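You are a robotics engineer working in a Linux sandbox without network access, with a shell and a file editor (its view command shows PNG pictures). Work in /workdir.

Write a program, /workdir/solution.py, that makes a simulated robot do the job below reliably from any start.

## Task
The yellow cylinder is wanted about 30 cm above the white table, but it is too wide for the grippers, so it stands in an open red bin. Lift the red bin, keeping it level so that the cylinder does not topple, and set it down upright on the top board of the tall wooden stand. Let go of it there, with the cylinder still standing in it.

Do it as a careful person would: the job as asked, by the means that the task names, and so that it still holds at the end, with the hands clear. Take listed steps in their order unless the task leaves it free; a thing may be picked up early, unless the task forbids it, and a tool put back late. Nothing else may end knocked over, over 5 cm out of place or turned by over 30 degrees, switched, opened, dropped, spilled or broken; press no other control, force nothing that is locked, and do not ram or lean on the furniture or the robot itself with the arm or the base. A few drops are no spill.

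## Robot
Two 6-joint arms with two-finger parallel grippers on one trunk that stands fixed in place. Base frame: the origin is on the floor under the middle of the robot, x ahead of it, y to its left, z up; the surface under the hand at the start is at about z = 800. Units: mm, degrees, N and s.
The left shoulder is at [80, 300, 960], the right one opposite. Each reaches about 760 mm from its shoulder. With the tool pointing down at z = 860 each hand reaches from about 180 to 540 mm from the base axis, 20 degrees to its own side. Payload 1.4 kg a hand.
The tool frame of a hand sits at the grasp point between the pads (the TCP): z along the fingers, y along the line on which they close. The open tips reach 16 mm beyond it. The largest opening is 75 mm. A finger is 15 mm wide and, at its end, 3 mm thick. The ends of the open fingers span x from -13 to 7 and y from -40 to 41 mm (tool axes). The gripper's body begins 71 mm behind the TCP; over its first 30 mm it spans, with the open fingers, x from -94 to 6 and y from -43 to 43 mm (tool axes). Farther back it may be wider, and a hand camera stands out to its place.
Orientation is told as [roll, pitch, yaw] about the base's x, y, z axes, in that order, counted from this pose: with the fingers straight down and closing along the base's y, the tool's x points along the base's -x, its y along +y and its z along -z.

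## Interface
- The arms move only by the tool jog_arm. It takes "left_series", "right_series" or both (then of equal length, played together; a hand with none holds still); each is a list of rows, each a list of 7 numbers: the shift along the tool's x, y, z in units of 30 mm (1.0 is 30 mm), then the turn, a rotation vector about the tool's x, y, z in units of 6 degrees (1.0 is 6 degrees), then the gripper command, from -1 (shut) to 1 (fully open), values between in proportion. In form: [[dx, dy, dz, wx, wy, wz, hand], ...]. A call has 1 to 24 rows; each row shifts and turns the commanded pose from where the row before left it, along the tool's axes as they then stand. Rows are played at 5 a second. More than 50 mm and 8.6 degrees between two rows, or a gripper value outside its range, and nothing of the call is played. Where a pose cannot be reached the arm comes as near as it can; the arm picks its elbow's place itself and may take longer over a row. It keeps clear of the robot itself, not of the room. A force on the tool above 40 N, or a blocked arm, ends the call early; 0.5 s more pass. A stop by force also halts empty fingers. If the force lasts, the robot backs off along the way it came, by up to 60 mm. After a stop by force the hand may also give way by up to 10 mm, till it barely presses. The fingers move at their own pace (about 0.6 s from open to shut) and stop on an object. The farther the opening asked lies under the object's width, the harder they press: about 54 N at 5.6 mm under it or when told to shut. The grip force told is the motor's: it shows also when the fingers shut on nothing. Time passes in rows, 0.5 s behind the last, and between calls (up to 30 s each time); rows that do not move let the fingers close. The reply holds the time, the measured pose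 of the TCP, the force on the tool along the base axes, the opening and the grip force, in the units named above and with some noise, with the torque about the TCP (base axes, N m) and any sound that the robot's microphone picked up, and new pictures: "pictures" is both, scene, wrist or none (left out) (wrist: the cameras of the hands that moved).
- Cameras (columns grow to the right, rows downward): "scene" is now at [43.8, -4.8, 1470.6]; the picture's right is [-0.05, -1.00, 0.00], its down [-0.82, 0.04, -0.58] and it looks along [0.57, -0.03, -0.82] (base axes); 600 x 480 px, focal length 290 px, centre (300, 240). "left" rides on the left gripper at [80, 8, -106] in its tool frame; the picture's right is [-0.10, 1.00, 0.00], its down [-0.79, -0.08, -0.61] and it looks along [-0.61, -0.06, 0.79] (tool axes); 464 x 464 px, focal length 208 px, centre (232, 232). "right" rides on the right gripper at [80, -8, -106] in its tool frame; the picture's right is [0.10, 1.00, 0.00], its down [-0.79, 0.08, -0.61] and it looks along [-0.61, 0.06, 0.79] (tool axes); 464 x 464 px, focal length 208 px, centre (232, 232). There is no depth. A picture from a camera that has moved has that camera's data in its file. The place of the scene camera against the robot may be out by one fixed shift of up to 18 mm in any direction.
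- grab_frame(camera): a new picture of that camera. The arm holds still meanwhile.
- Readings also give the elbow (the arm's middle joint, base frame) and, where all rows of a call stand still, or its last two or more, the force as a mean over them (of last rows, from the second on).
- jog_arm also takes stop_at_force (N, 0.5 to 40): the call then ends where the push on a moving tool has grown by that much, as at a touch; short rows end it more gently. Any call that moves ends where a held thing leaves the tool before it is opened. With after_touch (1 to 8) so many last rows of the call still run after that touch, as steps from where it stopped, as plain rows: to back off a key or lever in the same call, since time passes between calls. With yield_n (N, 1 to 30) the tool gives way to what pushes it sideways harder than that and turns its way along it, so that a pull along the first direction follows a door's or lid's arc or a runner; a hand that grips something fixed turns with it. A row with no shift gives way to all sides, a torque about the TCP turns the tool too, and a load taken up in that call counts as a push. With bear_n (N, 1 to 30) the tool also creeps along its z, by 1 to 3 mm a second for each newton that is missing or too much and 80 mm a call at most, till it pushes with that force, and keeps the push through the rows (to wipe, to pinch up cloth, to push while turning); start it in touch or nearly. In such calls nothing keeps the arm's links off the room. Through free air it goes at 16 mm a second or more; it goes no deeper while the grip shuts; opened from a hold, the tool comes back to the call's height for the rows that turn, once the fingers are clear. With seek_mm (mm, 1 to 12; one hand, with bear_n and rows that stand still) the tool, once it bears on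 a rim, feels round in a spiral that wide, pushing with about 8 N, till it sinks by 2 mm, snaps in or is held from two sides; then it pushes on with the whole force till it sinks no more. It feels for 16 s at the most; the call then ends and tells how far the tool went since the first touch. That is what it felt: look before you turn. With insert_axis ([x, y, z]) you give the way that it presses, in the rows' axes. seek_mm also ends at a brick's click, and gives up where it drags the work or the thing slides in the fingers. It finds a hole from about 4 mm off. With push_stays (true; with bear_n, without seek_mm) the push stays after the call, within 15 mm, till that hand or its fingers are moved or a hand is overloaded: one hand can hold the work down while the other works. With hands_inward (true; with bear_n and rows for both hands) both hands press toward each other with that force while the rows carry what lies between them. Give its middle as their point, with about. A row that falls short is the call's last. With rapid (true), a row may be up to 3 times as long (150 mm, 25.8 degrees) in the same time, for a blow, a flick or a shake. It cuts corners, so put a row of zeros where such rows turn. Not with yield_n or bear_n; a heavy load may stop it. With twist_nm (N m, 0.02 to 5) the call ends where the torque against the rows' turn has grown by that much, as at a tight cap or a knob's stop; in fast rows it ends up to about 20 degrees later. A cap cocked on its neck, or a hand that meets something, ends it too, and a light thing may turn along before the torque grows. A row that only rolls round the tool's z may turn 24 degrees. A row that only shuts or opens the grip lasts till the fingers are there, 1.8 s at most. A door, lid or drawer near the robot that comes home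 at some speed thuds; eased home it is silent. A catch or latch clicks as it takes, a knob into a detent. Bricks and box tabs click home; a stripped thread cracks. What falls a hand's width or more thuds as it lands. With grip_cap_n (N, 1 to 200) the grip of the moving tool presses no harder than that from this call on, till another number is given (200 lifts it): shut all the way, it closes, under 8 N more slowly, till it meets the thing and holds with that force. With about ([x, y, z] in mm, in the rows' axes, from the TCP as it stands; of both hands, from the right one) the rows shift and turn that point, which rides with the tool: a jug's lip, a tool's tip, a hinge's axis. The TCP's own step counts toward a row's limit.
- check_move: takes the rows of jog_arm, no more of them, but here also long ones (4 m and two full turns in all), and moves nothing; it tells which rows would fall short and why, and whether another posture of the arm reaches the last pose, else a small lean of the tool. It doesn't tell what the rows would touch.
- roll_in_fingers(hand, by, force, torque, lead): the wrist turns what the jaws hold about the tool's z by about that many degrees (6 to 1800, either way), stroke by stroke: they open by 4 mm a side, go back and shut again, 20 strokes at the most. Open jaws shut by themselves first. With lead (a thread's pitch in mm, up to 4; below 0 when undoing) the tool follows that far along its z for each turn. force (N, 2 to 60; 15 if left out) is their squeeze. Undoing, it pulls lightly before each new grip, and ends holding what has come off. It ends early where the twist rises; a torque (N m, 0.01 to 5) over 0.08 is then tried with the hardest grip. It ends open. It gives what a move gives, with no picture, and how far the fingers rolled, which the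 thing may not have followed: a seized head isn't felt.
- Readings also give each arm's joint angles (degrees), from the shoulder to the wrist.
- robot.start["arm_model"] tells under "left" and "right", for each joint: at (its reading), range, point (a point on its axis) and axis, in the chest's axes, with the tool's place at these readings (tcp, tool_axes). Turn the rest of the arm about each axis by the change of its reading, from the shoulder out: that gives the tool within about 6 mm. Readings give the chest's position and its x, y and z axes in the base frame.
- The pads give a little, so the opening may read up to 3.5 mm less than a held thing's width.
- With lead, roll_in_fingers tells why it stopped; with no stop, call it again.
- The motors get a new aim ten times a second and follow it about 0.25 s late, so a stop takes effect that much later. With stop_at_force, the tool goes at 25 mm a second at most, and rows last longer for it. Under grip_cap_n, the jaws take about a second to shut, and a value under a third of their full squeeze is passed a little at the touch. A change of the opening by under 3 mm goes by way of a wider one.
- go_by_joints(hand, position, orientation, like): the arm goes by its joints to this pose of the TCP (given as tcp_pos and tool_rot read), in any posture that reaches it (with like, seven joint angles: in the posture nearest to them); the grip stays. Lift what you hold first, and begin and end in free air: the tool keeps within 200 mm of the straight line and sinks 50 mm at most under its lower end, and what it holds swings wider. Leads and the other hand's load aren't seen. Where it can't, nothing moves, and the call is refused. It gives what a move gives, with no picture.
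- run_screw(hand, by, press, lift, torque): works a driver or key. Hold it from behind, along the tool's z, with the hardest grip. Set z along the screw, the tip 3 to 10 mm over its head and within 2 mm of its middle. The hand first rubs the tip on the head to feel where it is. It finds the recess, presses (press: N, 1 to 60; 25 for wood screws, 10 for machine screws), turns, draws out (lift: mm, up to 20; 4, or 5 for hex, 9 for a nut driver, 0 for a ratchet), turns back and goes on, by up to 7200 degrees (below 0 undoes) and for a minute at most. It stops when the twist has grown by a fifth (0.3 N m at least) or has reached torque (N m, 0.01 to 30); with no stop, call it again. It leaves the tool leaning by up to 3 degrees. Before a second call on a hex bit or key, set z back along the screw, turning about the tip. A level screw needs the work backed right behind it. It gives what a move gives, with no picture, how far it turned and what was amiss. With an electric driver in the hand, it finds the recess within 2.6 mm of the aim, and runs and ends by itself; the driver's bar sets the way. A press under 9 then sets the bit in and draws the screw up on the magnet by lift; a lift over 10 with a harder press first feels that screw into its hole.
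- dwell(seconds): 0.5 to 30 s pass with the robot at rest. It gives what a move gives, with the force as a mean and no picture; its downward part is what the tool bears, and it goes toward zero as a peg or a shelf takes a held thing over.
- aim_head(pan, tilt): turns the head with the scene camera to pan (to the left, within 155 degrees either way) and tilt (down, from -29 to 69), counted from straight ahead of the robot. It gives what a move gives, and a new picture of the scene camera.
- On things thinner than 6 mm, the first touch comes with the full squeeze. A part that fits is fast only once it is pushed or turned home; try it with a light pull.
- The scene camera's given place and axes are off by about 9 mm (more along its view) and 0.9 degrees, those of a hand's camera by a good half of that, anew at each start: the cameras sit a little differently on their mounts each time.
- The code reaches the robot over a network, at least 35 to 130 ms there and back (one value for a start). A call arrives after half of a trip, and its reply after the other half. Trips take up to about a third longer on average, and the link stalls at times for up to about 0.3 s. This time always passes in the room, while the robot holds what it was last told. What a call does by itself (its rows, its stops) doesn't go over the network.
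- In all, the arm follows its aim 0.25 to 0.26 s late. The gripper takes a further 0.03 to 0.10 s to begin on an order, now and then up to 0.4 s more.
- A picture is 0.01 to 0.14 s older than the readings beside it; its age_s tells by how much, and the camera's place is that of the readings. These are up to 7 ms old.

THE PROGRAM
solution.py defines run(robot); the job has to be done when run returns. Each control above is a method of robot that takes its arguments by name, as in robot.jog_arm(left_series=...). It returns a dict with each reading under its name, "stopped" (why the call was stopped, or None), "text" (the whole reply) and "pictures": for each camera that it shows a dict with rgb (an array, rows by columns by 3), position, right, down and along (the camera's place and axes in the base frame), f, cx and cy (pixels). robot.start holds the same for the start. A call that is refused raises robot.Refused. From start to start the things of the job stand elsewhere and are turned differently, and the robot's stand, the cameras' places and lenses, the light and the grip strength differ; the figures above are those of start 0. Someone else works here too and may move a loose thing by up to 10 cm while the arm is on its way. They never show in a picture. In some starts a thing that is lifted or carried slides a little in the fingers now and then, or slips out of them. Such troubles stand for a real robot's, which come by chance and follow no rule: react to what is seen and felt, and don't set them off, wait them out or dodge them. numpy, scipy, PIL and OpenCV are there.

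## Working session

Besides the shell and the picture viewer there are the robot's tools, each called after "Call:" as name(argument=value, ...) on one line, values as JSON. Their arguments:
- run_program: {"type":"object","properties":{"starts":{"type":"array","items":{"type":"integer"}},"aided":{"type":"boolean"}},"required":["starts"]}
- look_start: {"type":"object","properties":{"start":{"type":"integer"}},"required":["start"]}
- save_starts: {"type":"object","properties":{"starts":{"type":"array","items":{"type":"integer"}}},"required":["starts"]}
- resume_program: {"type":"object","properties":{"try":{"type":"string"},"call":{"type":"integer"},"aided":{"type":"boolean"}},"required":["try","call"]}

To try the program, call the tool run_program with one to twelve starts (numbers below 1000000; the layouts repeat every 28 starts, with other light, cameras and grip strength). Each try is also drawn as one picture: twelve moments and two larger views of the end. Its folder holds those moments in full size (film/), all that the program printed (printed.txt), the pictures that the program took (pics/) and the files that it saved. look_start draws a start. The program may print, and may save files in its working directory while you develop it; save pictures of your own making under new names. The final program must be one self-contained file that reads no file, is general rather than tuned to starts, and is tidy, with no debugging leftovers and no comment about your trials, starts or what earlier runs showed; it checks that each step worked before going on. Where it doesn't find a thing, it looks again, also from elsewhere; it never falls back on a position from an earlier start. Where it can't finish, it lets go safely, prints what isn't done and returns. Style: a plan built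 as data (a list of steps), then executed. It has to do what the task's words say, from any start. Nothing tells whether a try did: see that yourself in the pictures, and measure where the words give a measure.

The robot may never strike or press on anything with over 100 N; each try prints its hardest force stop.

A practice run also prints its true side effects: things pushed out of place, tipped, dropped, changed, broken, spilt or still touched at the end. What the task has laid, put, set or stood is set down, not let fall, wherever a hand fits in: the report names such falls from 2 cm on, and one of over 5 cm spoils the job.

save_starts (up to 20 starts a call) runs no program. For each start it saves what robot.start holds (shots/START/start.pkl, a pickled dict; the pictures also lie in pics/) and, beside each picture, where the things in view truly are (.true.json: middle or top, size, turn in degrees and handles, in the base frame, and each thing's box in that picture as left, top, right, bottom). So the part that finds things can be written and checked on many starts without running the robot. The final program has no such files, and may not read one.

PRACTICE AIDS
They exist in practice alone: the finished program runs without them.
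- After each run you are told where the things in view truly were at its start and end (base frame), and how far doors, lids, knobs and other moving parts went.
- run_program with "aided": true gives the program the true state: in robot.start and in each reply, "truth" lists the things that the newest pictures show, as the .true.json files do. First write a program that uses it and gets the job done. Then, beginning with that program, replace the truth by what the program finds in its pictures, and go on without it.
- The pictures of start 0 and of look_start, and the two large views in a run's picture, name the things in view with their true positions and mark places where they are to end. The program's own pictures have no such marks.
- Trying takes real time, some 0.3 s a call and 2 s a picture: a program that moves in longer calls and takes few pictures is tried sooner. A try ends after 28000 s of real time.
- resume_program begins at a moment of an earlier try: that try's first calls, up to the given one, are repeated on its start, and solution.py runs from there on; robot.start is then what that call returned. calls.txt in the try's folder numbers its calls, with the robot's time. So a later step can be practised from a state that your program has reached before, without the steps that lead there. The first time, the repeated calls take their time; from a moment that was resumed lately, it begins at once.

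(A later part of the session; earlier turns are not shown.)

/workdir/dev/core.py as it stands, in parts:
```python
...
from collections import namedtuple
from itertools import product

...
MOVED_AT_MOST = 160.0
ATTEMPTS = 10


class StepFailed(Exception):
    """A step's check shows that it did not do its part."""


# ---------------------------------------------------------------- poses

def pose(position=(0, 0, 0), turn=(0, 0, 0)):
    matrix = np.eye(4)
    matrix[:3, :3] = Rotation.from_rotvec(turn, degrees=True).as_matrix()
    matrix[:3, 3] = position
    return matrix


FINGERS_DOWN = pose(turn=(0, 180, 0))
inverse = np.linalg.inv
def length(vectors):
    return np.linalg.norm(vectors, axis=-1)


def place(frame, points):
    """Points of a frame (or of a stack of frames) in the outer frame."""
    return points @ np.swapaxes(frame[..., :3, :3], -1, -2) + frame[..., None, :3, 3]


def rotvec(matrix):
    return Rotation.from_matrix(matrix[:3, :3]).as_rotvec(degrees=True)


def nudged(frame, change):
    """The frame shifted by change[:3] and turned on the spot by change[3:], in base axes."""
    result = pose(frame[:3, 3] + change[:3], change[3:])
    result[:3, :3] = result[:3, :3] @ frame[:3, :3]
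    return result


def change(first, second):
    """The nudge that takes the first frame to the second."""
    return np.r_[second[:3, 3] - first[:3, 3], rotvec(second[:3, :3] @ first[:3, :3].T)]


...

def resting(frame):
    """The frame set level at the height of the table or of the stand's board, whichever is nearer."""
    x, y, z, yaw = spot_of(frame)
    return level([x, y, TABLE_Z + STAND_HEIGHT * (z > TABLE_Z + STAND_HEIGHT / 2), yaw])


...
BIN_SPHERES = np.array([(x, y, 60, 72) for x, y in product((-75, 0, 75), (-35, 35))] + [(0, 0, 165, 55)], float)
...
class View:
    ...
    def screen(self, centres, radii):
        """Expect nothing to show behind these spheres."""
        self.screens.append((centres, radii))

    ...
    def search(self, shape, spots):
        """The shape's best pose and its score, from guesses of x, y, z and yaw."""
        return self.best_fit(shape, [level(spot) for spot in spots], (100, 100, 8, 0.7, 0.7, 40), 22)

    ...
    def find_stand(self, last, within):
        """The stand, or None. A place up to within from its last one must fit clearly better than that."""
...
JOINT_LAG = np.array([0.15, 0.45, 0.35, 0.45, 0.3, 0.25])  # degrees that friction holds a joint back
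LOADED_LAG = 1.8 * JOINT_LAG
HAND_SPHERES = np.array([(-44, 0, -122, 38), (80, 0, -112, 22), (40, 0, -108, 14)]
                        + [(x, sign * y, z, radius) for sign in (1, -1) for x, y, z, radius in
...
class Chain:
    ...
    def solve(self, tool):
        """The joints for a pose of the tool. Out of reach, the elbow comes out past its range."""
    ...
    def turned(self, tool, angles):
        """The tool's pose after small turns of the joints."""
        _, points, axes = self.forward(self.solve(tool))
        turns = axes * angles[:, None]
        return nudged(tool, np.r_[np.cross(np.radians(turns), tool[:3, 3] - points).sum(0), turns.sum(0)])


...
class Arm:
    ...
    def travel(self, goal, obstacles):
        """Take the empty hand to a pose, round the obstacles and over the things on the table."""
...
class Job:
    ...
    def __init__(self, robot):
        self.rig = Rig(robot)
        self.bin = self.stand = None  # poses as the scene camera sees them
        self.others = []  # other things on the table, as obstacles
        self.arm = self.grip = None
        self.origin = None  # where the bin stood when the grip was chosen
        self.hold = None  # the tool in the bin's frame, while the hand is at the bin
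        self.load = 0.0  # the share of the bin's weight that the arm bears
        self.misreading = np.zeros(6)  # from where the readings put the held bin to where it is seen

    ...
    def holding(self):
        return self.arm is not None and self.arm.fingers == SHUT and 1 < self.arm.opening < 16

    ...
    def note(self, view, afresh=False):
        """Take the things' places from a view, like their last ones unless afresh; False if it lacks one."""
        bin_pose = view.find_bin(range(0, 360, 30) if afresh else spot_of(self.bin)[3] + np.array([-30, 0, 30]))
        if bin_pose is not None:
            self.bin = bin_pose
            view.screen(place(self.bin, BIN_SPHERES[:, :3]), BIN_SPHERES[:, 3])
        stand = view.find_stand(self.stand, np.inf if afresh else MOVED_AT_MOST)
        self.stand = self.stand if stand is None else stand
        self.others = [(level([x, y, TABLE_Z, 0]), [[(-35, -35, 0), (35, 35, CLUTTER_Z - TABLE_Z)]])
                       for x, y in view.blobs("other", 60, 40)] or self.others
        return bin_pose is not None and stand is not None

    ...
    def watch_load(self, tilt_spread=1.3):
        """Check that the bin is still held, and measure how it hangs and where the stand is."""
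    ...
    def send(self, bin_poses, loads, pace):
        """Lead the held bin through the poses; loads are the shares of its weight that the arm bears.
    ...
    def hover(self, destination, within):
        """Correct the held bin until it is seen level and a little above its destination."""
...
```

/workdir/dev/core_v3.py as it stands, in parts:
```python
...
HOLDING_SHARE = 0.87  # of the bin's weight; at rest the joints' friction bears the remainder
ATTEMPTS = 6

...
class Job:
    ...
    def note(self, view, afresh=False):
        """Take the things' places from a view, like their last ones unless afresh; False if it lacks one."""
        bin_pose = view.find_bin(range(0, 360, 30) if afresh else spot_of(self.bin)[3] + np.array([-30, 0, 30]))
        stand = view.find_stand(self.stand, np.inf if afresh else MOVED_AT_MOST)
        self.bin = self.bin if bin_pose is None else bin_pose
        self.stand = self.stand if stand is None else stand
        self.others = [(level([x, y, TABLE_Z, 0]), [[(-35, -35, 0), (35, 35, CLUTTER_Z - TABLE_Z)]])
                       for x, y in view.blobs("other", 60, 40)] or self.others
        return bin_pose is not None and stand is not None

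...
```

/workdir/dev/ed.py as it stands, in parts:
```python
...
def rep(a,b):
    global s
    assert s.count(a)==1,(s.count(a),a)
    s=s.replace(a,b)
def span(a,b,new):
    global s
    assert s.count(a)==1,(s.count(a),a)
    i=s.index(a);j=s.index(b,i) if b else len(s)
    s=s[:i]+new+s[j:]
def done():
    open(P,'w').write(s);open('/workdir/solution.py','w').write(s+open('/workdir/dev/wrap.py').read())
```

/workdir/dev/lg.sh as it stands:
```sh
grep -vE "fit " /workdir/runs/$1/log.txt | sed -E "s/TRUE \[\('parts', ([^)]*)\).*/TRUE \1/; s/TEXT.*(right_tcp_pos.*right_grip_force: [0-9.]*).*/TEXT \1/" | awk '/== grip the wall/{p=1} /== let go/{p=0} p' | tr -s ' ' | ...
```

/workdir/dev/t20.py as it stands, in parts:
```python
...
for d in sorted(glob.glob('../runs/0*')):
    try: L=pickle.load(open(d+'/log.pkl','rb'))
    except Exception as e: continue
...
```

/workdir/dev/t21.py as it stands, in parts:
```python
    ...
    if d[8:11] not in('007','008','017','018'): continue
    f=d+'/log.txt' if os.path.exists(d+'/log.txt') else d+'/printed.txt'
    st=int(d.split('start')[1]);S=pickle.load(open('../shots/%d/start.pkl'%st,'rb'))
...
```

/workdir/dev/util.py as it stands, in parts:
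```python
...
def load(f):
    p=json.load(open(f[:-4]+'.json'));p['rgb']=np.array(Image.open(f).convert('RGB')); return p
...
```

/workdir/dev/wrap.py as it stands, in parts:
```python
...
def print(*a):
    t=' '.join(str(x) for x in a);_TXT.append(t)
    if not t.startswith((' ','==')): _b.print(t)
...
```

```bash
cd /workdir; bash dev/lg.sh 025_start11 | grep -vE "hold True|stops so far': [0-9]+\}" | cut -c1-170 | grep -B4 -A1 "was blocked; the commanded pose is now the measured one'" 
```

```text
 LOAD bin [572.6 235.9 822.4 0.6 0.1 0.1] misread [ 35.3 -3.7 -46.7 -7.5 1.7 3.1] TRUE [544.0, 220.0, 898.0], -1.0, 0, [834.0, 961.0]
== carry the bin over the board t 35.2 cpu 8.2
 mv #24 t 41.1 right aim [ 463.1 128. 1112.1 19.8 -85.6 0.6] err [ -3.8 -3.2 -56.4 -10.9 5.6 1.7] F [1.2, 3.2, -6.2] gap 3.3 53.6 q [ 59. 29. 78. -10. -57. 26.]
 LOAD bin [545.3 209.9 917.2 -0.5 3.7 6.3] misread [ 26.5 -4.2 -42.7 -7.8 1.4 2.5] TRUE [525.0, 198.0, 988.0], 5.0, 4, [917.0, 1058.0]
 EXTRA call 27 44.9 {'stopped': 'stopped in row 10 (right hand): the arm was blocked; the commanded pose is now the measured one', 'stops so far': 1, 'stopped in row 10 (
 TEXT right_tcp_pos: [461.2, 71.3, 1103.4] | right_tool_rot: [3.8, -78.2, 4.4] | right_contact_force: [-0.8, 0.6, -3.4] | right_torque: [-0.22, 0.11, 0.0] | right_finger_
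--
 mv #36 t 57.4 right aim [450.2 137.1 946.6 11.5 -88.6 -5.7] err [18.2 22.4 7.9 -1.6 -0.8 -0.6] F [-1.3, -3.6, -2.3] gap 3.2 52.8 q [ 63. 47. 90. -44. -69. 15.]
 LOAD bin [575.3 234.2 824.1 -0. -0.2 -0.5] misread [ 32. -8.1 -35.7 -7.9 2. 2.5] TRUE [554.0, 223.0, 891.0], -2.0, 1, [827.0, 955.0]
 mv #39 t 59.7 right aim [442.9 132.6 950.3 11.5 -88.4 -5.4] err [16.9 21.1 -0. -2.3 -0.4 -0.7] F [3.0, 5.4, -6.9] gap 3.2 52.9 q [ 64. 45. 93. -44. -69. 16.]
 LOAD bin [565.8 227.6 814.3 -0.5 1.6 -0.2] misread [ 33.7 -8.6 -36.6 -7.9 1.9 2.8] TRUE [544.0, 217.0, 883.0], -2.0, 1, [819.0, 947.0]
 EXTRA call 42 62.5 {'stopped': 'stopped in row 4 (right hand): the arm was blocked; the commanded pose is now the measured one', 'stops so far': 2, 'stopped in row 4 (ri
 TEXT right_tcp_pos: [454.3, 147.5, 940.3] | right_tool_rot: [67.3, -86.4, -73.1] | right_contact_force: [-0.1, 0.4, -1.7] | right_torque: [-0.24, 0.23, -0.01] | right_fi
```

```bash
cd /workdir; sed -n 480,580p runs/025_start25/solution.py; sed -n 738,752p runs/025_start25/solution.py
```

```text
# ---------------------------------------------------------------- the robot

class Arm:
    """One arm. rig.reading is always the robot's latest reply.

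    The commanded pose runs ahead of the aim by a lead that makes up for the joints' friction.
    """

    def __init__(self, rig, side):
        self.rig, self.side = rig, side
        swivel, shoulder = rig.reading["arm_model"][side]["point"][:2]
        self.chain = Chain(np.r_[swivel[:2], shoulder[2]] + rig.reading["chest position"])
        self.command, self.lead = self.tool, np.zeros(6)
        self.fingers = 1.0
        self.camera_error = self.fingertip_error(View(rig.reading["pictures"][side]))

    @property
    def tool(self):
        turn = Rotation.from_euler("xyz", self.rig.reading[self.side + "_tool_rot"], degrees=True)
        return pose(self.rig.reading[self.side + "_tcp_pos"], turn.as_rotvec(degrees=True)) @ FINGERS_DOWN

    @property
    def aim(self):
        return nudged(self.command, -self.lead)

    @property
    def opening(self):
        return self.rig.reading[self.side + "_finger_gap"]

    def spheres(self):
        return self.chain.spheres(self.chain.solve(self.tool))

    def fingertip_error(self, view):
        """How far from their known place the hand's camera puts the open fingertips, in tool axes."""
        tool, half = self.tool, self.opening / 2 + 1.5
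        fingers = np.array([[(3.5, sign * half, 17), (-4.5, sign * (half + 3), -8)] for sign in (1, -1)])
        pixels, scores = zip(*(view.fingertip(*place(tool, finger)) for finger in fingers))
        tips, rays = place(tool, fingers[:, 0]), view.rays(np.array(pixels))
        depths = np.linalg.lstsq(rays.T * [1, -1], tips[0] - tips[1], rcond=None)[0]
        error = (view.eye + rays * depths[:, None] - tips).mean(0) @ tool[:3, :3]
        return error if min(scores) > 0.6 and length(error) < 22 else np.zeros(3)

    def rows(self, poses, pace):
        """Rows that lead from the first pose through the others at pace mm a row, easing in and out."""
        legs = [change(a, b) for a, b in zip(poses, poses[1:])]
        marks = np.cumsum([0] + [max(length(leg[:3]), 5 * length(leg[3:]), 1e-6) for leg in legs])
        count = int(np.ceil(marks[-1] / pace)) + 2
        speeds = np.minimum(np.minimum(np.arange(count), np.arange(count)[::-1]) + 1, 3)
        rows, last = [], poses[0]
        for at in np.interp(np.cumsum(speeds) / speeds.sum() * marks[-1], marks, range(len(marks))):
            index = min(int(at), len(legs) - 1)
            now = nudged(poses[index], (at - index) * legs[index])
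            step = inverse(last) @ now
            rows.append(np.r_[step[:3, 3] / 30, rotvec(step) / 6, self.fingers].tolist())
            last = now
        return rows

    def play(self, rows):
        """Play the rows as far as the arm reaches, keeping track of the commanded pose."""
        for first in range(0, len(rows), 24):
            batch = rows[first:first + 24]
            reply = self.rig.reading = self.rig.robot.jog_arm(**{self.side + "_series": batch})
            if reply["stopped"]:
                self.command, self.lead = self.tool, np.zeros(6)
                raise StepFailed(f"the {self.side} arm {reply['stopped']}")
            fell_short = re.search(r"out of reach[^:]*: row (?:\d+, )*(\d+)", reply["text"])
            for row in np.array(batch[:int(fell_short[1]) - 1] if fell_short else batch):
                self.command = self.command @ pose(30 * row[:3], 6 * row[3:6])
            if fell_short:
                return

    def move(self, poses, pace, lag=JOINT_LAG):
        """Take the aim through the poses."""
        motions = np.diff(self.chain.solve(np.array([self.aim, *poses])), axis=0)
        commands = [self.chain.turned(tool, lag * np.tanh(8 * motion)) for tool, motion in zip(poses, motions)]
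        self.lead = change(poses[-1], commands[-1])
        self.play(self.rows([self.command, *commands], pace))

    def set_fingers(self, command):
        ramp = np.r_[np.linspace(self.fingers, command, 7)[1:], [command] * 3]
        self.fingers = command
        self.play([[0.0] * 6 + [float(value)] for value in ramp])

    def travel(self, goal, obstacles):
        """Take the empty hand to a pose, round the obstacles and over the things on the table."""
        def cost(joints):
            centres = self.chain.spheres(joints)
            low = shortfall(centres[..., 2] - ARM_RADII - CLUTTER_Z, 20) * (centres[..., 0] > 230)
            return travel_cost(centres, 300 * shortfall(clearance(centres, ARM_RADII, obstacles), 45) + 2 * low)

        path = best_path(self.chain.solve(self.tool), self.chain.solve(goal), [14] * 6,
                         lambda joints: cost(joints) + 100 * shortfall(joint_room(joints), 6).sum(-1))
        require_clear(clearance(self.chain.spheres(path), ARM_RADII, obstacles))
        self.command = nudged(self.tool, self.lead)
        self.move(self.chain.forward(path[1:])[0], 30)
        if length(change(self.tool, goal)[:3]) > 40:
            raise StepFailed(f"the {self.side} hand does not get there")


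class Rig:
    """The robot's arms and cameras."""
        if length(change(self.hold, wanted)[:3]) > 2.5 * within:
            raise StepFailed("the hand does not come into line with the bin's wall")

    def send(self, bin_poses, loads, pace):
        """Lead the held bin through the poses; loads are the shares of its weight that the arm bears."""
        def aim_for(bin_pose, load):
            return self.arm.chain.bearing(bin_pose @ self.hold, bin_pose[:3, 3], load)

        offset = change(aim_for(self.bin, self.load), self.arm.aim)
        self.load = max(loads)
        self.arm.move([nudged(aim_for(*pair), offset) for pair in zip(bin_poses, loads)], pace, 1.5 * JOINT_LAG)
        self.load = loads[-1]
        self.watch_load()

    def hover(self, destination, within):
```

```bash
cd /workdir; cat runs/026_start25/printed.txt | cut -c1-120 | head -70; echo; cat runs/024_start11/printed.txt | cut -c1-160 | head -50
```

```text
pose [ 31.5  -4.3 102.3  -5.3 -33.5  15. ]
60.8 12.9 [ 0.   2.5  1.6  7.7  0.6 -1.8] 
59.6 12.9 [ 0.2  2.7  1.2  7.9  0.4 -1.8] 
62.8 12.8 [ 0.1  2.5  2.2  7.   0.5 -1.8] 
64.8 13.0 [ 0.1  2.5  2.4  6.9  0.5 -1.8] 
68.5 14.1 [ 0.1  2.6  2.2  8.2  0.3 -1.8] STOP
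59.0 12.6 [ 0.1  1.2  2.6  7.6  0.5 -2. ] 
64.9 13.2 [ 0.2  2.4  2.4  7.2  0.3 -1.9] STOP
59.8 12.4 [ 0.1  1.8  2.4  7.2  0.4 -1.7] 
65.9 13.5 [ 0.1  2.7  2.1  7.5  0.5 -2. ] STOP
52.4 11.6 [ 0.   1.7  1.6  7.1  0.7 -1.9] 
70.0 14.3 [ 0.   2.5  2.5  8.2  0.7 -1.8] STOP
68.7 14.0 [-0.   2.7  2.3  7.9  0.7 -1.9] STOP
59.2 12.8 [ 0.1  2.5  1.4  7.7  0.6 -2. ] 
58.1 12.7 [ 0.1  2.6  1.1  7.7  0.5 -2. ] 
68.7 13.9 [ 0.   2.5  2.6  7.7  0.7 -1.9] STOP
57.3 12.5 [ 0.   2.5  1.3  7.5  0.6 -2.1] 
59.9 12.8 [ 0.1  2.6  1.4  7.7  0.4 -1.9] 
64.3 12.9 [ 0.1  2.7  2.3  6.8  0.4 -1.9] 
59.5 12.7 [-0.1  1.7  2.2  7.7  0.7 -1.9] 
48.8 11.2 [ 0.1  1.3  1.4  7.4  0.4 -1.9] 
pose [ 24.6  -1.8  77.7  16.3 -25.3  12.7]
59.1 12.2 [-0.1  2.4  1.6  7.4  0.4 -1.7] STOP
59.2 12.5 [ 0.   2.4  1.4  7.6  0.1 -2. ] STOP
52.6 11.4 [ 0.   1.4  1.7  7.3  0.4 -2. ] 
57.7 11.8 [-0.   2.5  1.6  6.8  0.3 -1.9] 
57.0 11.7 [ 0.   2.7  1.3  6.9  0.3 -1.8] 
68.9 13.7 [-0.2  2.4  2.5  7.9  0.4 -1.8] STOP
61.6 12.7 [ 0.1  2.1  2.1  7.5  0.3 -2. ] STOP
54.2 11.5 [-0.   1.2  2.3  7.   0.3 -1.9] 
59.6 12.5 [-0.   1.8  2.1  7.7  0.3 -1.9] 
59.7 12.5 [ 0.1  2.6  1.3  7.7  0.1 -1.8] STOP
56.9 12.0 [ 0.   1.4  2.2  7.5  0.2 -1.9] 
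66.4 13.4 [ 0.   2.7  2.   7.9  0.2 -1.8] STOP
64.8 13.0 [ 0.1  2.7  2.   7.4  0.1 -2. ] STOP
55.7 11.8 [-0.   2.4  1.3  7.1  0.2 -2. ] 
62.8 12.5 [-0.   2.5  2.2  6.7  0.3 -2.1] 
68.4 13.7 [-0.   2.6  2.4  7.7  0.4 -2. ] STOP
69.5 13.8 [-0.   2.6  2.5  7.8  0.3 -2. ] STOP
68.4 14.0 [ 0.   2.8  1.9  8.3  0.3 -2. ] STOP
57.5 12.0 [ 0.1  2.5  1.4  7.1  0.1 -2. ] 
65.8 13.3 [ 0.1  2.5  2.2  7.7  0.1 -1.9] STOP

end 15 11 dt 2.8 z 1177 64.8 13.3 
end 5 12 dt 3.0 z 1179 62.8 12.9 
end 2 14 dt 3.5 z 1181 64.8 13.1 
end .7 15 dt 3.6 z 1179 64.8 13.1 
still1 13 dt 3.7 z 1135 106.5 24.1 stopped in row 13
still2 14 dt 3.9 z 1136 106.2 23.9 stopped in row 14
still4 16 dt 4.3 z 1134 107.5 24.2 stopped in row 16
end 15 11 dt 2.8 z 1179 63.4 13.2 
end 5 12 dt 3.0 z 1177 64.6 13.5 
end 2 14 dt 3.4 z 1185 60.6 12.9 
end .7 15 dt 3.6 z 1182 62.6 13.1 
still1 13 dt 3.2 z 1180 62.2 13.1 
still2 14 dt 3.4 z 1183 58.7 12.8 
still4 16 dt 3.8 z 1180 62.2 13.2 
yield 17 dt 3.9 z 1180 62.3 13.1 
rest 15 dt 3.7 z 1169 47.5 11.0 
creep 0.0 5 dt 1.6 z 1168 48.7 11.2 
creep 0.2 5 dt 1.6 z 1167 52.0 11.9 
creep 0.4 5 dt 1.6 z 1168 54.2 12.1 
creep 0.6 5 dt 1.6 z 1168 55.9 12.4 
creep 0.8 5 dt 1.6 z 1169 58.1 12.8 
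creep 1.0 5 dt 1.6 z 1169 60.3 13.1 
creep 1.2 5 dt 2.1 z 1129 102.6 23.9 stopped in row 5 
```

```bash
cd /workdir/dev; cp core.py core_v4.py; cat ed.py; python - <<'E'
src=open('/workdir/runs/025_start25/solution.py').read()
core=src.split("\n# ===== development logging =====")[0]
open('core.py','w').write(core)
E
python - <<'E'
from ed import *
rep("ATTEMPTS = 6","ATTEMPTS = 10")
rep("""        stand = view.find_stand(self.stand, np.inf if afresh else MOVED_AT_MOST)
""","""        if bin_pose is not None:
            self.bin = bin_pose
            view.screen(place(self.bin, BIN_SPHERES[:, :3]), BIN_SPHERES[:, 3])
        stand = view.find_stand(self.stand, np.inf if afresh else MOVED_AT_MOST)
""")
rep("""        self.bin = self.bin if bin_pose is None else bin_pose
""","")
done()
E
diff core.py core_v4.py | head -30; tail -5 core.py
```

```text
P='/workdir/dev/core.py'
s=open(P).read()
def rep(a,b):
    global s
    assert s.count(a)==1,(s.count(a),a)
    s=s.replace(a,b)
def span(a,b,new):
    global s
    assert s.count(a)==1,(s.count(a),a)
    i=s.index(a);j=s.index(b,i) if b else len(s)
    s=s[:i]+new+s[j:]
def done():
    open(P,'w').write(s);open('/workdir/solution.py','w').write(s+open('/workdir/dev/wrap.py').read())
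352a353
> LOADED_LAG = 1.8 * JOINT_LAG
415a417,421
>     def levers(self, tool, weight_at):
>         """Each joint's lever for lifting a weight at this point."""
>         _, points, axes = self.forward(self.solve(tool))
>         return np.cross(axes, weight_at - points)[:, 2]
> 
422,426d427
<     def bearing(self, tool, weight_at, load):
<         """The aim from which the tool sags to this pose under a share of the bin's weight."""
<         _, points, axes = self.forward(self.solve(tool))
<         return self.turned(tool, load * JOINT_SAG * np.cross(axes, weight_at - points)[:, 2])
< 
483,486c484
<     """One arm. rig.reading is always the robot's latest reply.
< 
<     The commanded pose runs ahead of the aim by a lead that makes up for the joints' friction.
<     """
---
>     """One arm with its commanded pose. rig.reading is always the robot's latest reply."""
492c490
<         self.command, self.lead = self.tool, np.zeros(6)
---
>         self.aim = self.tool
502,505d499
<     def aim(self):
<         return nudged(self.command, -self.lead)
< 
<     @property
    for _ in range(ATTEMPTS):
        if execute(job, retreat_plan(job)):
            break
    print("Not done: the bin is not known to stand on the top board with the cylinder upright in it.")
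```

```bash
cd /workdir/dev; python - <<'E'
from ed import *
rep('''class StepFailed(Exception):
    """A step's check shows that it did not do its part."""
''','''class StepFailed(Exception):
    """A step's check shows that it did not do its part."""


class Stopped(StepFailed):
    """The robot ended a move early."""
''')
rep('''def resting(frame):''','''def eased(poses, pace):
    """Poses about pace mm apart that lead from the first pose through the others, closer at both ends."""
    legs = [change(a, b) for a, b in zip(poses, poses[1:])]
    marks = np.cumsum([0] + [max(length(leg[:3]), 5 * length(leg[3:]), 1e-6) for leg in legs])
    steps = np.arange(np.ceil(marks[-1] / pace) + 2)
    speeds = np.minimum(np.minimum(steps, steps[::-1]) + 1, 3)
    progress = np.interp(np.cumsum(speeds) / speeds.sum() * marks[-1], marks, range(len(marks)))
    indices = np.minimum(progress.astype(int), len(legs) - 1)
    return [nudged(poses[index], (at - index) * legs[index]) for at, index in zip(progress, indices)]


def resting(frame):''')
span('''    def rows(self, poses, pace):''','''    def travel(self, goal, obstacles):''','''    def take(self, reply):
        """Keep a move's reply. A stop sets the command to the measured pose."""
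        self.rig.reading = reply
        if reply["stopped"]:
            self.command, self.lead = self.tool, np.zeros(6)
            raise Stopped(f"the {self.side} arm {reply['stopped']}")

    def jog(self, commands, fingers):
        """Play a row for each commanded pose and finger command, as far as the arm reaches."""
        way = [self.command, *commands]
        steps = [inverse(a) @ b for a, b in zip(way, commands)]
        rows = [np.r_[step[:3, 3] / 30, rotvec(step) / 6, hand].tolist() for step, hand in zip(steps, fingers)]
        for first in range(0, len(rows), 24):
            batch = rows[first:first + 24]
            self.take(self.rig.robot.jog_arm(**{self.side + "_series": batch}))
            fell_short = re.search(r"out of reach[^:]*: row (?:\\d+, )*(\\d+)", self.rig.reading["text"])
            self.command = way[first + (int(fell_short[1]) - 1 if fell_short else len(batch))]
            if fell_short:
                return

    def step_by_joints(self, commands):
        """Go to each commanded pose by the joints, as long as the tool follows."""
        for command in commands:
            angles = Rotation.from_matrix((command @ FINGERS_DOWN)[:3, :3]).as_euler("xyz", degrees=True)
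            self.take(self.rig.robot.go_by_joints(hand=self.side, position=command[:3, 3].tolist(),
                                                  orientation=angles.tolist(),
                                                  like=self.rig.reading[self.side + "_joint angles"]))
            self.command = command
            if length(change(self.tool, command)[:3]) > SAG_AT_MOST:
                raise StepFailed(f"the {self.side} hand does not follow")

    def move(self, poses, pace, lag=JOINT_LAG, by_joints=False):
        """Take the aim through the poses."""
        motions = np.diff(self.chain.solve(np.array([self.aim, *poses])), axis=0)
        commands = [self.chain.turned(tool, lag * np.tanh(8 * motion)) for tool, motion in zip(poses, motions)]
        self.lead = change(poses[-1], commands[-1])
        if by_joints:
            self.step_by_joints(eased([self.command, *commands], 1.5 * pace))
        else:
            self.jog(eased([self.command, *commands], pace), repeat(self.fingers))

    def set_fingers(self, command):
        ramp = np.r_[np.linspace(self.fingers, command, 7)[1:], [command] * 3]
        self.fingers = command
        self.jog([self.command] * len(ramp), ramp)

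''')
rep("from itertools import product","from itertools import product, repeat")
rep("HAND_SPHERES = np.array","SAG_AT_MOST = 100.0\nHAND_SPHERES = np.array")
span('''    def send(self, bin_poses, loads, pace):''','''    def hover(self, destination, within):''','''    def send(self, bin_poses, loads, pace):
        """Lead the held bin through the poses; loads are the shares of its weight that the arm bears.

        A jogged arm that sags far counts as blocked. After such a stop it carries in short, checked steps.
        """
        def aim_for(bin_pose, load):
            return self.arm.chain.bearing(bin_pose @ self.hold, bin_pose[:3, 3], load)

        offset = change(aim_for(self.bin, self.load), self.arm.aim)
        aims = [nudged(aim_for(*pair), offset) for pair in zip(bin_poses, loads)]
        self.load, airborne = max(loads), loads[-1] > 0
        try:
            self.arm.move(aims, pace, 1.5 * JOINT_LAG, by_joints=airborne and self.stalled)
        except Stopped as stop:
            if self.holding():
                self.arm.command = aim_for(self.arm.tool @ inverse(self.hold), self.load)
            if self.stalled or not airborne or "blocked" not in str(stop):
                raise
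            self.stalled = True
        self.load = loads[-1]
        self.watch_load()

''')
rep('''        self.misreading = np.zeros(6)  # from''','''        self.stalled = False  # whether the loaded arm has been stopped as blocked
        self.misreading = np.zeros(6)  # from''')
done()
E
cd ..; python -c "import solution"; grep -n "rows\|\.play" dev/core.py
```

```text
549:        rows = [np.r_[step[:3, 3] / 30, rotvec(step) / 6, hand].tolist() for step, hand in zip(steps, fingers)]
550:        for first in range(0, len(rows), 24):
551:            batch = rows[first:first + 24]
```

Call:
run_program(starts=[25,11], aided=true)

```text
start 25: the program ran to its end; ended at 120 s after 72 calls; force stops 0; side effects: none; picture: runs/028_start25/film.png
truly, at the start (base frame, mm): parts bin middle [550.0, 2.0, 862.0], turned -90.0 degrees; top of the tall wooden stand top [620.0, -298.0, 1100.0], turned -90.0 degrees; green octagonal prism middle [600.0, 272.0, 870.0], turned -90.0 degrees; tall wooden stand middle [620.0, -298.0, 950.0], turned -90.0 degrees; yellow cylinder middle [550.0, 2.0, 900.0], turned -90.0 degrees; upper clamp knob middle [439.0, -645.0, 1109.0], turned to 0.0 degrees (shut 0.0, open 180.0)
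truly, at the end (base frame, mm): parts bin middle [609.0, -291.0, 1162.0], turned -91.0 degrees; upper clamp knob middle [439.0, -645.0, 1109.0], turned to 0.0 degrees (shut 0.0, open 180.0); tall wooden stand middle [620.0, -298.0, 950.0], turned -90.0 degrees; yellow cylinder middle [607.0, -293.0, 1200.0], turned -76.0 degrees
truly, parts that move: upper clamp knob turns from 0 (shut) to 180 (open) degrees: 0 at the start, 0 to 0 on the way, 0 at the end; camera swivel turns from -75 (shut) to 30 (open) degrees: -0 at the start, -0 to -0 on the way, -0 at the end; depth camera turns from 0 (shut) to 35 (open) degrees: 20 at the start, 20 to 20 on the way, 20 at the end
GRIP right [-73. -71.] -5.0 1.3
Could not lift the bin and level it: the bin is not in the fingers.
GRIP right [-73. -71.] -5.0 1.4
Done: the bin stands on the top board with the cylinder upright in it.
tilts [1, 1, 2, 1, 1, 0, 1, 1, 3, 1, 1] pitch [70, 72, 71, 72, 71, 72, 72, 72, 75, 75, 75] gz [91, 94, 95, 95, 95, 95, 95, 95, 97, 97, 97] grip 54.5

start 11: the program ran to its end; ended at 97 s after 80 calls; force stops 0; side effects: none; picture: runs/028_start11/film.png
truly, at the start (base frame, mm): parts bin middle [550.0, 216.0, 862.0], turned -90.0 degrees; top of the tall wooden stand top [620.0, -84.0, 1100.0], turned -90.0 degrees; yellow cylinder middle [550.0, 216.0, 900.0], turned -90.0 degrees; green octagonal prism middle [600.0, 486.0, 870.0], turned -90.0 degrees; tall wooden stand middle [620.0, -84.0, 950.0], turned -90.0 degrees
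truly, at the end (base frame, mm): parts bin middle [609.0, -79.0, 1162.0], turned -83.0 degrees; upper clamp knob middle [439.0, -645.0, 1109.0], turned to 0.0 degrees (shut 0.0, open 180.0)
truly, parts that move: upper clamp knob turns from 0 (shut) to 180 (open) degrees: 0 at the start, 0 to 0 on the way, 0 at the end
GRIP right [-73. -77.] 5.0 3.4
Done: the bin stands on the top board with the cylinder upright in it.
tilts [1, 2, 0, 1, 13, 2, 2, 2, 0, 1] pitch [78, 78, 78, 78, 82, 82, 83, 83, 83, 82] gz [100, 100, 100, 100, 102, 101, 102, 102, 102, 102] grip 53.1
```

```bash
cd /workdir; for s in 25 11; do bash dev/lg.sh 028_start$s | grep -vE "hold True|stops so far': [0-9]+\}" | cut -c1-190; echo; done
```

```text
== grip the wall t 24.4 cpu 6.8
 mv #14 t 27.6 right aim [475.8 -65.9 908.5 1.7 -73. -1.2] err [-0.3 0.3 -1.8 0.6 0.3 -0.4] F [0.7, 2.3, 0.0] gap 3.3 54.5 q [ 41. 20. 129. -37. -39. 16.]
 LOAD bin [551.9 -5.4 788.1 -0.9 0.3 0.9] misread [ 1.8 -16.8 -33.1 -2.5 2.9 -0.2] TRUE [549.0, 1.0, 863.0], 1.0, 0, [800.0, 925.0]
== lift the bin and level it t 27.6 cpu 7.5
 mv #17 t 32.2 right aim [496.1 -52.1 986.7 11. -81.7 -1.3] err [-1.7 -2. -9.7 -1.9 1.9 0.3] F [1.1, 0.6, -2.5] gap 0.0 41.5 q [ 41. 15. 124. -39. -40. 18.]
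Could not lift the bin and level it: the bin is not in the fingers.
== grip the wall t 64.3 cpu 14.9
 mv #35 t 67.1 right aim [475.8 -53.4 907.8 1.8 -73.5 0.7] err [ 1.6 -0.1 1.6 0.6 -0.3 -0.2] F [-0.5, -0.6, 2.6] gap 3.1 54.1 q [ 42. 22. 128. -38. -39. 16.]
 LOAD bin [546.4 9. 794.8 -0.6 0.7 3.1] misread [ -0.9 -16.8 -25.4 -2.4 2.9 0.3] TRUE [548.0, 15.0, 862.0], 3.0, 0, [800.0, 925.0]
== lift the bin and level it t 67.1 cpu 15.5
 mv #38 t 71.9 right aim [494.4 -39.2 987.6 10.7 -82.9 0.6] err [-11. -11.4 -52. -8.5 7.9 1. ] F [0.6, -1.0, -9.6] gap 3.1 54.0 q [ 42. 16. 124. -41. -40. 17.]
 LOAD bin [555. 12. 809.3 -1.7 0.3 3.4] misread [ 0.1 -17. -36.7 -2.7 3.6 -0.4] TRUE [552.0, 19.0, 883.0], 3.0, 1, [818.0, 948.0]
 mv #41 t 74.2 right aim [484.9 -42.4 999.5 13. -82.7 -0.9] err [-10.5 -10.4 -49.9 -8.7 7.6 1.2] F [3.8, 3.1, -6.5] gap 3.1 53.5 q [ 43. 13. 125. -38. -42. 19.]
 LOAD bin [546.2 9.7 831.2 -0.2 0.5 1.9] misread [ -2.3 -17.6 -31.4 -2.9 4.1 -0.3] TRUE [546.0, 15.0, 900.0], 2.0, 1, [835.0, 965.0]
== carry the bin over the board t 74.2 cpu 16.8
 mv #44 t 80.4 right aim [ 493.5 -76.1 1095.1 12.8 -84. -0.7] err [ -8.6 -7.3 -54.5 -8.5 8.7 1.2] F [0.0, -0.1, -8.3] gap 3.1 54.2 q [ 38. 2. 116. -20. -37. 17.]
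 LOAD bin [558. -16.4 919.7 -0.7 0.4 2. ] misread [ -1.4 -13.5 -34.7 -3.2 4.3 -0.4] TRUE [554.0, -11.0, 990.0], 2.0, 1, [926.0, 1055.0]
 mv #47 t 83.8 right aim [ 504.1 -120.5 1197.1 12.8 -85.2 -1.2] err [ -1.9 -2.9 -58.8 -7.7 9.6 0.9] F [0.8, 0.7, -7.8] gap 3.1 54.0 q [ 31. -3. 98. 0. -31. 16.]
 LOAD bin [ 575.4 -54.2 1023.3 0.2 0.2 0.9] misread [ -2.8 -11.3 -30.3 -3.1 4.5 -0.6] TRUE [572.0, -49.0, 1090.0], 1.0, 2, [1023.0, 1156.0]
 mv #50 t 87.2 right aim [ 509.3 -178.7 1293.2 10.9 -86.4 -0.1] err [ 2.5 -0.1 -57.3 -5.8 10.4 0.4] F [-4.3, -0.9, -8.6] gap 3.1 53.8 q [ 21. -1. 74. 20. -21. 12.]
 LOAD bin [ 586.9 -104.2 1123.9 1.2 -0. 1.3] misread [ -0.9 -6.4 -27.4 -2.1 4.6 -0.5] TRUE [581.0, -102.0, 1189.0], 1.0, 3, [1122.0, 1257.0]
 mv #53 t 90.7 right aim [ 519.5 -262.6 1315.4 7.5 -86.9 -1.7] err [ 4.5 -0.6 -58.3 -3.6 11.1 0.2] F [-5.2, 0.3, -11.5] gap 3.1 54.1 q [ 7. 0. 68. 25. -8. 8.]
 LOAD bin [ 602.1 -193.6 1144.1 0.7 0.1 -0.2] misread [ 0.5 -7.2 -26.1 -1.1 4.5 -0.8] TRUE [595.0, -189.0, 1209.0], 0.0, 2, [1143.0, 1275.0]
 mv #56 t 94.1 right aim [ 533.6 -369. 1317.7 4.5 -86.7 -5.1] err [ 3.2 -3.5 -55.7 -0.2 10.7 -0.3] F [-7.6, 1.9, -14.2] gap 3.1 54.2 q [-11. 5. 62. 27. 6. 4.]
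 LOAD bin [ 618.7 -310. 1143. 1.3 3. -4. ] misread [ 5.5 -10.7 -26. 0. 4.3 -1.3] TRUE [610.0, -301.0, 1210.0], -4.0, 4, [1138.0, 1282.0]
 mv #59 t 97.1 right aim [ 532.3 -363. 1302.7 3.3 -90.2 -4.8] err [ 4.3 -2.1 -55.5 -0.4 10.4 -0.6] F [8.9, -2.6, 3.1] gap 3.1 54.2 q [-10. -1. 76. 15. 5. 3.]
 LOAD bin [ 624.3 -307.4 1128.5 0.1 -0.5 -4.1] misread [ 5.3 -12.7 -28.1 0.3 4.6 -1.6] TRUE [613.0, -297.0, 1195.0], -4.0, 2, [1129.0, 1261.0]
== set the bin on the board t 97.1 cpu 23.7
 mv #62 t 103.6 right aim [ 528.2 -364.5 1211.2 1.8 -78.5 -4.7] err [ 5.9 -0.2 1.8 -1.5 -0.8 0.2] F [0.4, 0.8, 1.6] gap 3.1 53.9 q [-10. -3. 88. 16. 5. 1.]
 LOAD bin [ 619.7 -303.2 1095.6 -0.8 -0.3 -2. ] misread [ 6. -8.3 -24.5 0.5 3.9 -0.8] TRUE [608.0, -292.0, 1164.0], -2.0, 1, [1099.0, 1229.0]
 mv #65 t 106.1 right aim [ 534.1 -364.7 1210. 0.4 -79.4 -4.5] err [ 0.6 2.2 3.1 -0.5 -0.1 0.3] F [-3.9, 0.5, 0.1] gap 3.1 54.2 q [-9. -2. 89. 14. 5. -0.]
== check how it stands t 106.1 cpu 24.3

== grip the wall t 28.9 cpu 7.2
 mv #19 t 31.5 right aim [468.6 152.6 916.5 7. -78.5 -1.6] err [-0.4 0.7 2.1 0.7 -0.3 -0.1] F [0.9, 1.0, 0.8] gap 3.4 53.1 q [ 60. 49. 81. -18. -59. 26.]
 LOAD bin [575.6 232.3 785.8 -0.9 1. 4. ] misread [ 37.5 -5. -43.7 -7.8 1.8 3.4] TRUE [547.0, 218.0, 863.0], 3.0, 0, [800.0, 926.0]
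== lift the bin and level it t 31.5 cpu 7.9
 mv #22 t 35.9 right aim [ 478.5 165.4 1006.5 18.5 -86.1 -2.1] err [ -6. -8.8 -57.3 -11. 5.7 1.4] F [-0.5, -2.9, -7.3] gap 3.4 53.3 q [ 61. 45. 76. -24. -61. 25.]
 LOAD bin [586. 237.5 809.4 -2. -1.2 3.5] misread [ 40.2 -1.6 -51.8 -7.8 1.7 2.6] TRUE [551.0, 221.0, 889.0], 3.0, 2, [821.0, 957.0]
 mv #25 t 38.6 right aim [ 456.7 157.8 1020.5 20.6 -83.4 -6.2] err [ -5.5 -7.1 -50.1 -10.3 5.4 1.9] F [0.9, 1.7, -6.3] gap 3.4 52.8 q [ 63. 41. 76. -12. -66. 35.]
 LOAD bin [567.4 230.8 833.5 0.3 -0.3 -0.1] misread [ 40.4 -2.5 -50.3 -7.7 1.6 2.4] TRUE [533.0, 213.0, 912.0], -1.0, 0, [849.0, 976.0]
== carry the bin over the board t 38.6 cpu 9.3
 mv #28 t 44.6 right aim [ 451.8 119.5 1117. 19.8 -85.2 -0.4] err [ -3.7 -3.6 -54.7 -11.1 5.4 1.4] F [2.2, 4.1, -5.2] gap 3.4 52.8 q [ 60. 26. 81. -8. -59. 27.]
 LOAD bin [543.2 198.4 934.4 -0.9 -0.3 5.3] misread [ 25.9 -4.3 -39.9 -8. 1.2 2.7] TRUE [520.0, 187.0, 1003.0], 5.0, 1, [939.0, 1066.0]
 EXTRA call 31 48.6 {'stopped': 'stopped in row 10 (right hand): the arm was blocked; the commanded pose is now the measured one', 'stops so far': 1, 'stopped in row 10 (right hand)': 'the a
 TEXT right_tcp_pos: [454.6, 70.5, 1112.1] | right_tool_rot: [7.0, -74.1, -0.8] | right_contact_force: [-0.6, 0.3, -1.3] | right_torque: [-0.22, 0.13, -0.06] | right_finger_gap: 3.4 | right_
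 LOAD bin [521.3 142.9 962.4 -7.3 10.4 12. ] misread [ 25.6 -10. -39.9 -8.2 1.1 2.2] TRUE [506.0, 141.0, 1033.0], 11.0, 12, [942.0, 1124.0]
 mv #43 t 57.4 right aim [ 471.7 16.5 1323.8 18.3 -96.5 15.3] err [ 6. 6.1 -62.8 -10.5 7.5 0.5] F [-0.4, -1.3, -9.5] gap 3.4 53.1 q [ 47. 10. 65. 7. -33. 14.]
 LOAD bin [ 547.7 120.8 1140.5 1.1 -1.2 17.2] misread [ 20.3 -5.7 -36.2 -7.5 1.5 0.8] TRUE [530.0, 112.0, 1201.0], 17.0, 2, [1134.0, 1268.0]
 mv #51 t 62.9 right aim [ 499. -61.8 1332.4 15.8 -95.4 11.9] err [ 7.5 4.4 -68.5 -9.1 9.9 0.6] F [5.3, 4.1, -0.9] gap 3.4 52.7 q [ 35. 6. 67. 11. -25. 13.]
 LOAD bin [ 575. 35. 1141.5 0.9 1.7 13.9] misread [ 18.8 -7.1 -31.2 -6.5 1.6 0.7] TRUE [561.0, 27.0, 1200.0], 14.0, 3, [1130.0, 1270.0]
 mv #60 t 69.4 right aim [ 535.8 -164.7 1347.4 14.8 -96.4 2.5] err [ 8.8 2.4 -62.8 -6.2 10.9 0.3] F [-4.1, -0.5, -8.1] gap 3.4 52.8 q [ 22. 6. 64. 14. -21. 13.]
 LOAD bin [ 634.8 -79.2 1164.6 1.5 -0.2 4.7] misread [ 22. -5.8 -30.7 -5.5 2.1 1. ] TRUE [614.0, -85.0, 1224.0], 4.0, 3, [1156.0, 1292.0]
 mv #66 t 73.6 right aim [ 533.8 -160. 1321.2 13.4 -96.1 2.3] err [ 7.6 0.5 -62.6 -6.7 10.7 -0.2] F [9.1, 3.6, 4.0] gap 3.4 52.5 q [ 23. 3. 74. 7. -22. 11.]
 LOAD bin [ 630.8 -81.2 1134.1 -0.1 0.4 4.3] misread [ 20.2 -7.4 -32.4 -5.1 3. 0.9] TRUE [612.0, -86.0, 1194.0], 4.0, 1, [1128.0, 1259.0]
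== set the bin on the board t 73.6 cpu 16.0
 mv #70 t 80.5 right aim [ 535.3 -158. 1225.7 7.6 -85.1 2. ] err [ 4.9 1. -2.9 -1.4 -0.6 0.4] F [3.7, 2.6, 3.1] gap 3.4 52.5 q [ 22. 1. 88. 7. -20. 9.]
 LOAD bin [ 627. -75.3 1103.1 -0.4 -0.4 6.5] misread [ 19.9 -5.2 -27.5 -4.7 2.7 0.8] TRUE [608.0, -80.0, 1163.0], 6.0, 0, [1100.0, 1225.0]
 mv #73 t 82.9 right aim [ 540.2 -157. 1219.8 6.1 -85.6 2.5] err [ 0.3 0.1 2.7 -0.4 -0.3 0.1] F [1.5, 1.7, 4.1] gap 3.3 52.7 q [ 22. 1. 89. 4. -19. 8.]
== check how it stands t 82.9 cpu 16.6
```

View /workdir/runs/028_start11/film.png

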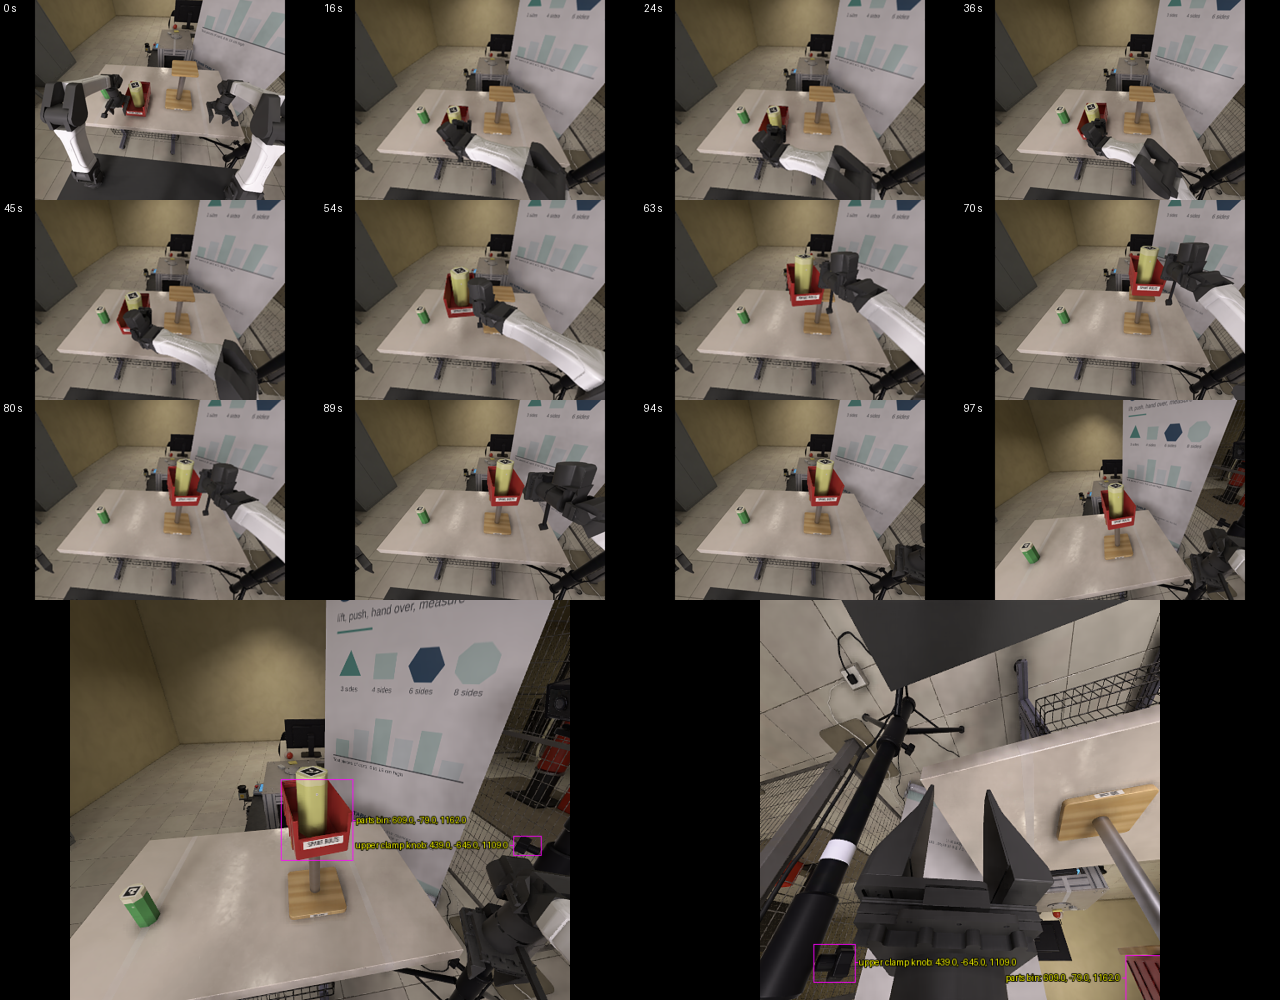

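```bash
cd /workdir/dev; cat > t24.py <<'E'
import pickle,glob,re
from core import *
np.set_printoptions(precision=0,suppress=True,linewidth=200)
rows=[]
for d in sorted(glob.glob('../runs/0*_start*')):
    try: L=pickle.load(open(d+'/log.pkl','rb')); txt=open(d+'/log.txt').read()
    except Exception: continue
    L=[l for l in L if l['load']==1 and l['step'].startswith(('lift','carry the bin over'))]
    if not L: continue
    n=len(re.findall(r"EXTRA.*arm was blocked",txt))
    out=[]
    for l in L[:4]:
        seen=l['bin']@l['hold']
        a=change(l['aim'],l['tool']);b=change(l['aim'],seen)
        out.append('%3.0f/%2.0f %3.0f/%2.0f'%(length(a[:3]),length(a[3:]),length(b[:3]),length(b[3:])))
    print(d[8:].ljust(13),n,' | '.join(out))
E
python t24.py
```

```text
007_start1    0  57/12  44/11 |  58/12  43/11 |  57/12  39/12 |  53/11  33/10
007_start2    0  42/ 9  55/ 7 |  39/10  43/ 9 |  40/10  40/ 9 |  39/ 9  37/ 8
007_start3    0  45/ 8  40/ 7 |  51/ 8  47/ 8 |  54/ 9  46/ 9 |  48/10  37/10
007_start4    0  62/12  50/17 |  63/13  49/18 |  66/13  51/18 |  66/12  54/16
007_start5    0  35/ 6  50/ 7 |  36/ 6  48/ 8 |  38/ 6  48/ 9 |  33/ 7  48/ 7
007_start8    0  59/12  66/12 |  52/11  58/11 |  46/10  46/11 |  56/12  52/13
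008_start10   0  65/13  52/18 |  65/13  50/19 |  66/13  49/18 |  68/13  55/16
008_start11   6  43/ 7  81/16 |  39/ 7  82/16
008_start12   0  58/11  35/ 7 |  59/11  34/ 7 |  56/11  30/ 7 |  48/10  22/ 7
008_start13   0  42/ 8  62/11 |  47/ 9  65/11 |  47/ 9  61/11 |  46/10  56/13
008_start14   0  49/10  66/ 7 |  47/10  64/ 7 |  49/11  60/ 8 |  47/11  54/ 9
008_start15   0  63/12  54/11 |  65/12  53/12 |  64/12  47/11 |  54/11  39/ 9
008_start16   0  50/ 9  55/ 8 |  54/11  62/11 |  53/11  62/11 |  51/11  52/11
008_start17   0  65/13  59/15 |  64/12  62/13 |  64/12  55/14 |  63/13  50/14
008_start18   0  61/12  80/12 |  55/11  75/12 |  58/12  72/13 |  59/12  70/13
008_start6    0  57/12  61/14 |  49/11  52/14 |  57/12  56/15 |  53/11  56/13
008_start7    0  61/12  61/15 |  58/12  57/15 |  55/11  55/14 |  56/12  50/14
008_start9    0  65/12  65/10 |  62/12  63/11 |  56/11  58/10 |  65/13  61/11
021_start11   5  58/12  90/20 |  52/11  93/20 |  54/12  92/20 |  53/12  74/20
021_start25   1  49/11  78/15 |  49/11  72/16 |  26/ 7  62/12 |  43/11  71/16
025_start11   2  59/13  90/21 |  56/12  96/20 |  57/12  91/20 |  56/12  94/21
025_start25   2  54/12  83/16 |  51/11  78/15 |  54/11  85/16 |  56/12  81/17
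025_start30   0  37/ 9  62/ 6 |  37/ 9  62/ 6 |  34/ 9  50/ 6 |  35/10  42/ 7
025_start31   0  39/ 7  45/ 7 |  45/ 8  47/ 9 |  52/10  47/10 |  55/11  44/12
027_start11   2  51/11 102/20 |  49/11  98/19 |  38/10  78/18 |  39/11  78/18
027_start25   9  47/11  73/15 |  47/11  72/16 |  50/11  71/16 |  51/11  75/17
027_start32   0  47/11  54/15 |  48/11  58/15 |  46/11  52/16 |  45/11  45/16
027_start33   0  41/ 9  38/ 7 |  38/ 9  33/ 8 |  40/10  33/ 8 |  43/10  35/ 8
027_start34   0  14/ 3  19/ 5 |   5/ 1  15/ 2 |  14/ 3  15/ 6 |  18/ 4  12/ 7
027_start35   0  42/10  57/12 |  43/10  59/12 |  42/11  59/12 |  38/10  40/12
027_start36   0  35/ 7  59/ 7 |  42/10  65/10 |  36/ 9  60/10 |  41/ 9  53/10
027_start37   0  47/10  45/ 7 |  41/10  41/ 7 |  47/11  52/ 8 |  47/11  46/ 9
028_start11   1  58/12 105/21 |  51/12  97/20 |  55/12  86/21 |  57/12  88/20
028_start25   0  54/12  84/16 |  52/12  76/16 |  56/12  81/18 |  59/12  80/18
```

```bash
cd /workdir/dev; python - <<'E'
from ed import *
span('''    def send(self, bin_poses, loads, pace):''','''    def hover(self, destination, within):''','''    def send(self, bin_poses, loads, pace):
        """Lead the held bin through the poses; loads are the shares of its weight that the arm bears.

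        A jogged arm that sags far is stopped as blocked, which tips the bin, so it goes by joints instead.
        """
        def aim_for(bin_pose, load):
            return self.arm.chain.bearing(bin_pose @ self.hold, bin_pose[:3, 3], load)

        offset = change(aim_for(self.bin, self.load), self.arm.aim)
        aims = [nudged(aim_for(*pair), offset) for pair in zip(bin_poses, loads)]
        self.load, airborne = max(loads), loads[-1] > 0
        self.sags_far |= length(change(self.bin @ self.hold, self.arm.aim)[:3]) > FAR_SAG
        try:
            self.arm.move(aims, pace, 1.5 * JOINT_LAG, by_joints=airborne and self.sags_far)
        except Stopped as stop:
            if self.holding():
                self.arm.command = aim_for(self.arm.tool @ inverse(self.hold), self.load)
            if self.sags_far or not airborne or "blocked" not in str(stop):
                raise
            self.sags_far = True
        self.load = loads[-1]
        self.watch_load()

''')
rep("self.stalled = False  # whether the loaded arm has been stopped as blocked","self.sags_far = False")
rep("SAG_AT_MOST = 100.0\n","FAR_SAG, SAG_AT_MOST = 70.0, 100.0  # of the loaded tool below its aim\n")
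done()
E
cd ..; python -c "import solution"
```

```text
(no output)
```

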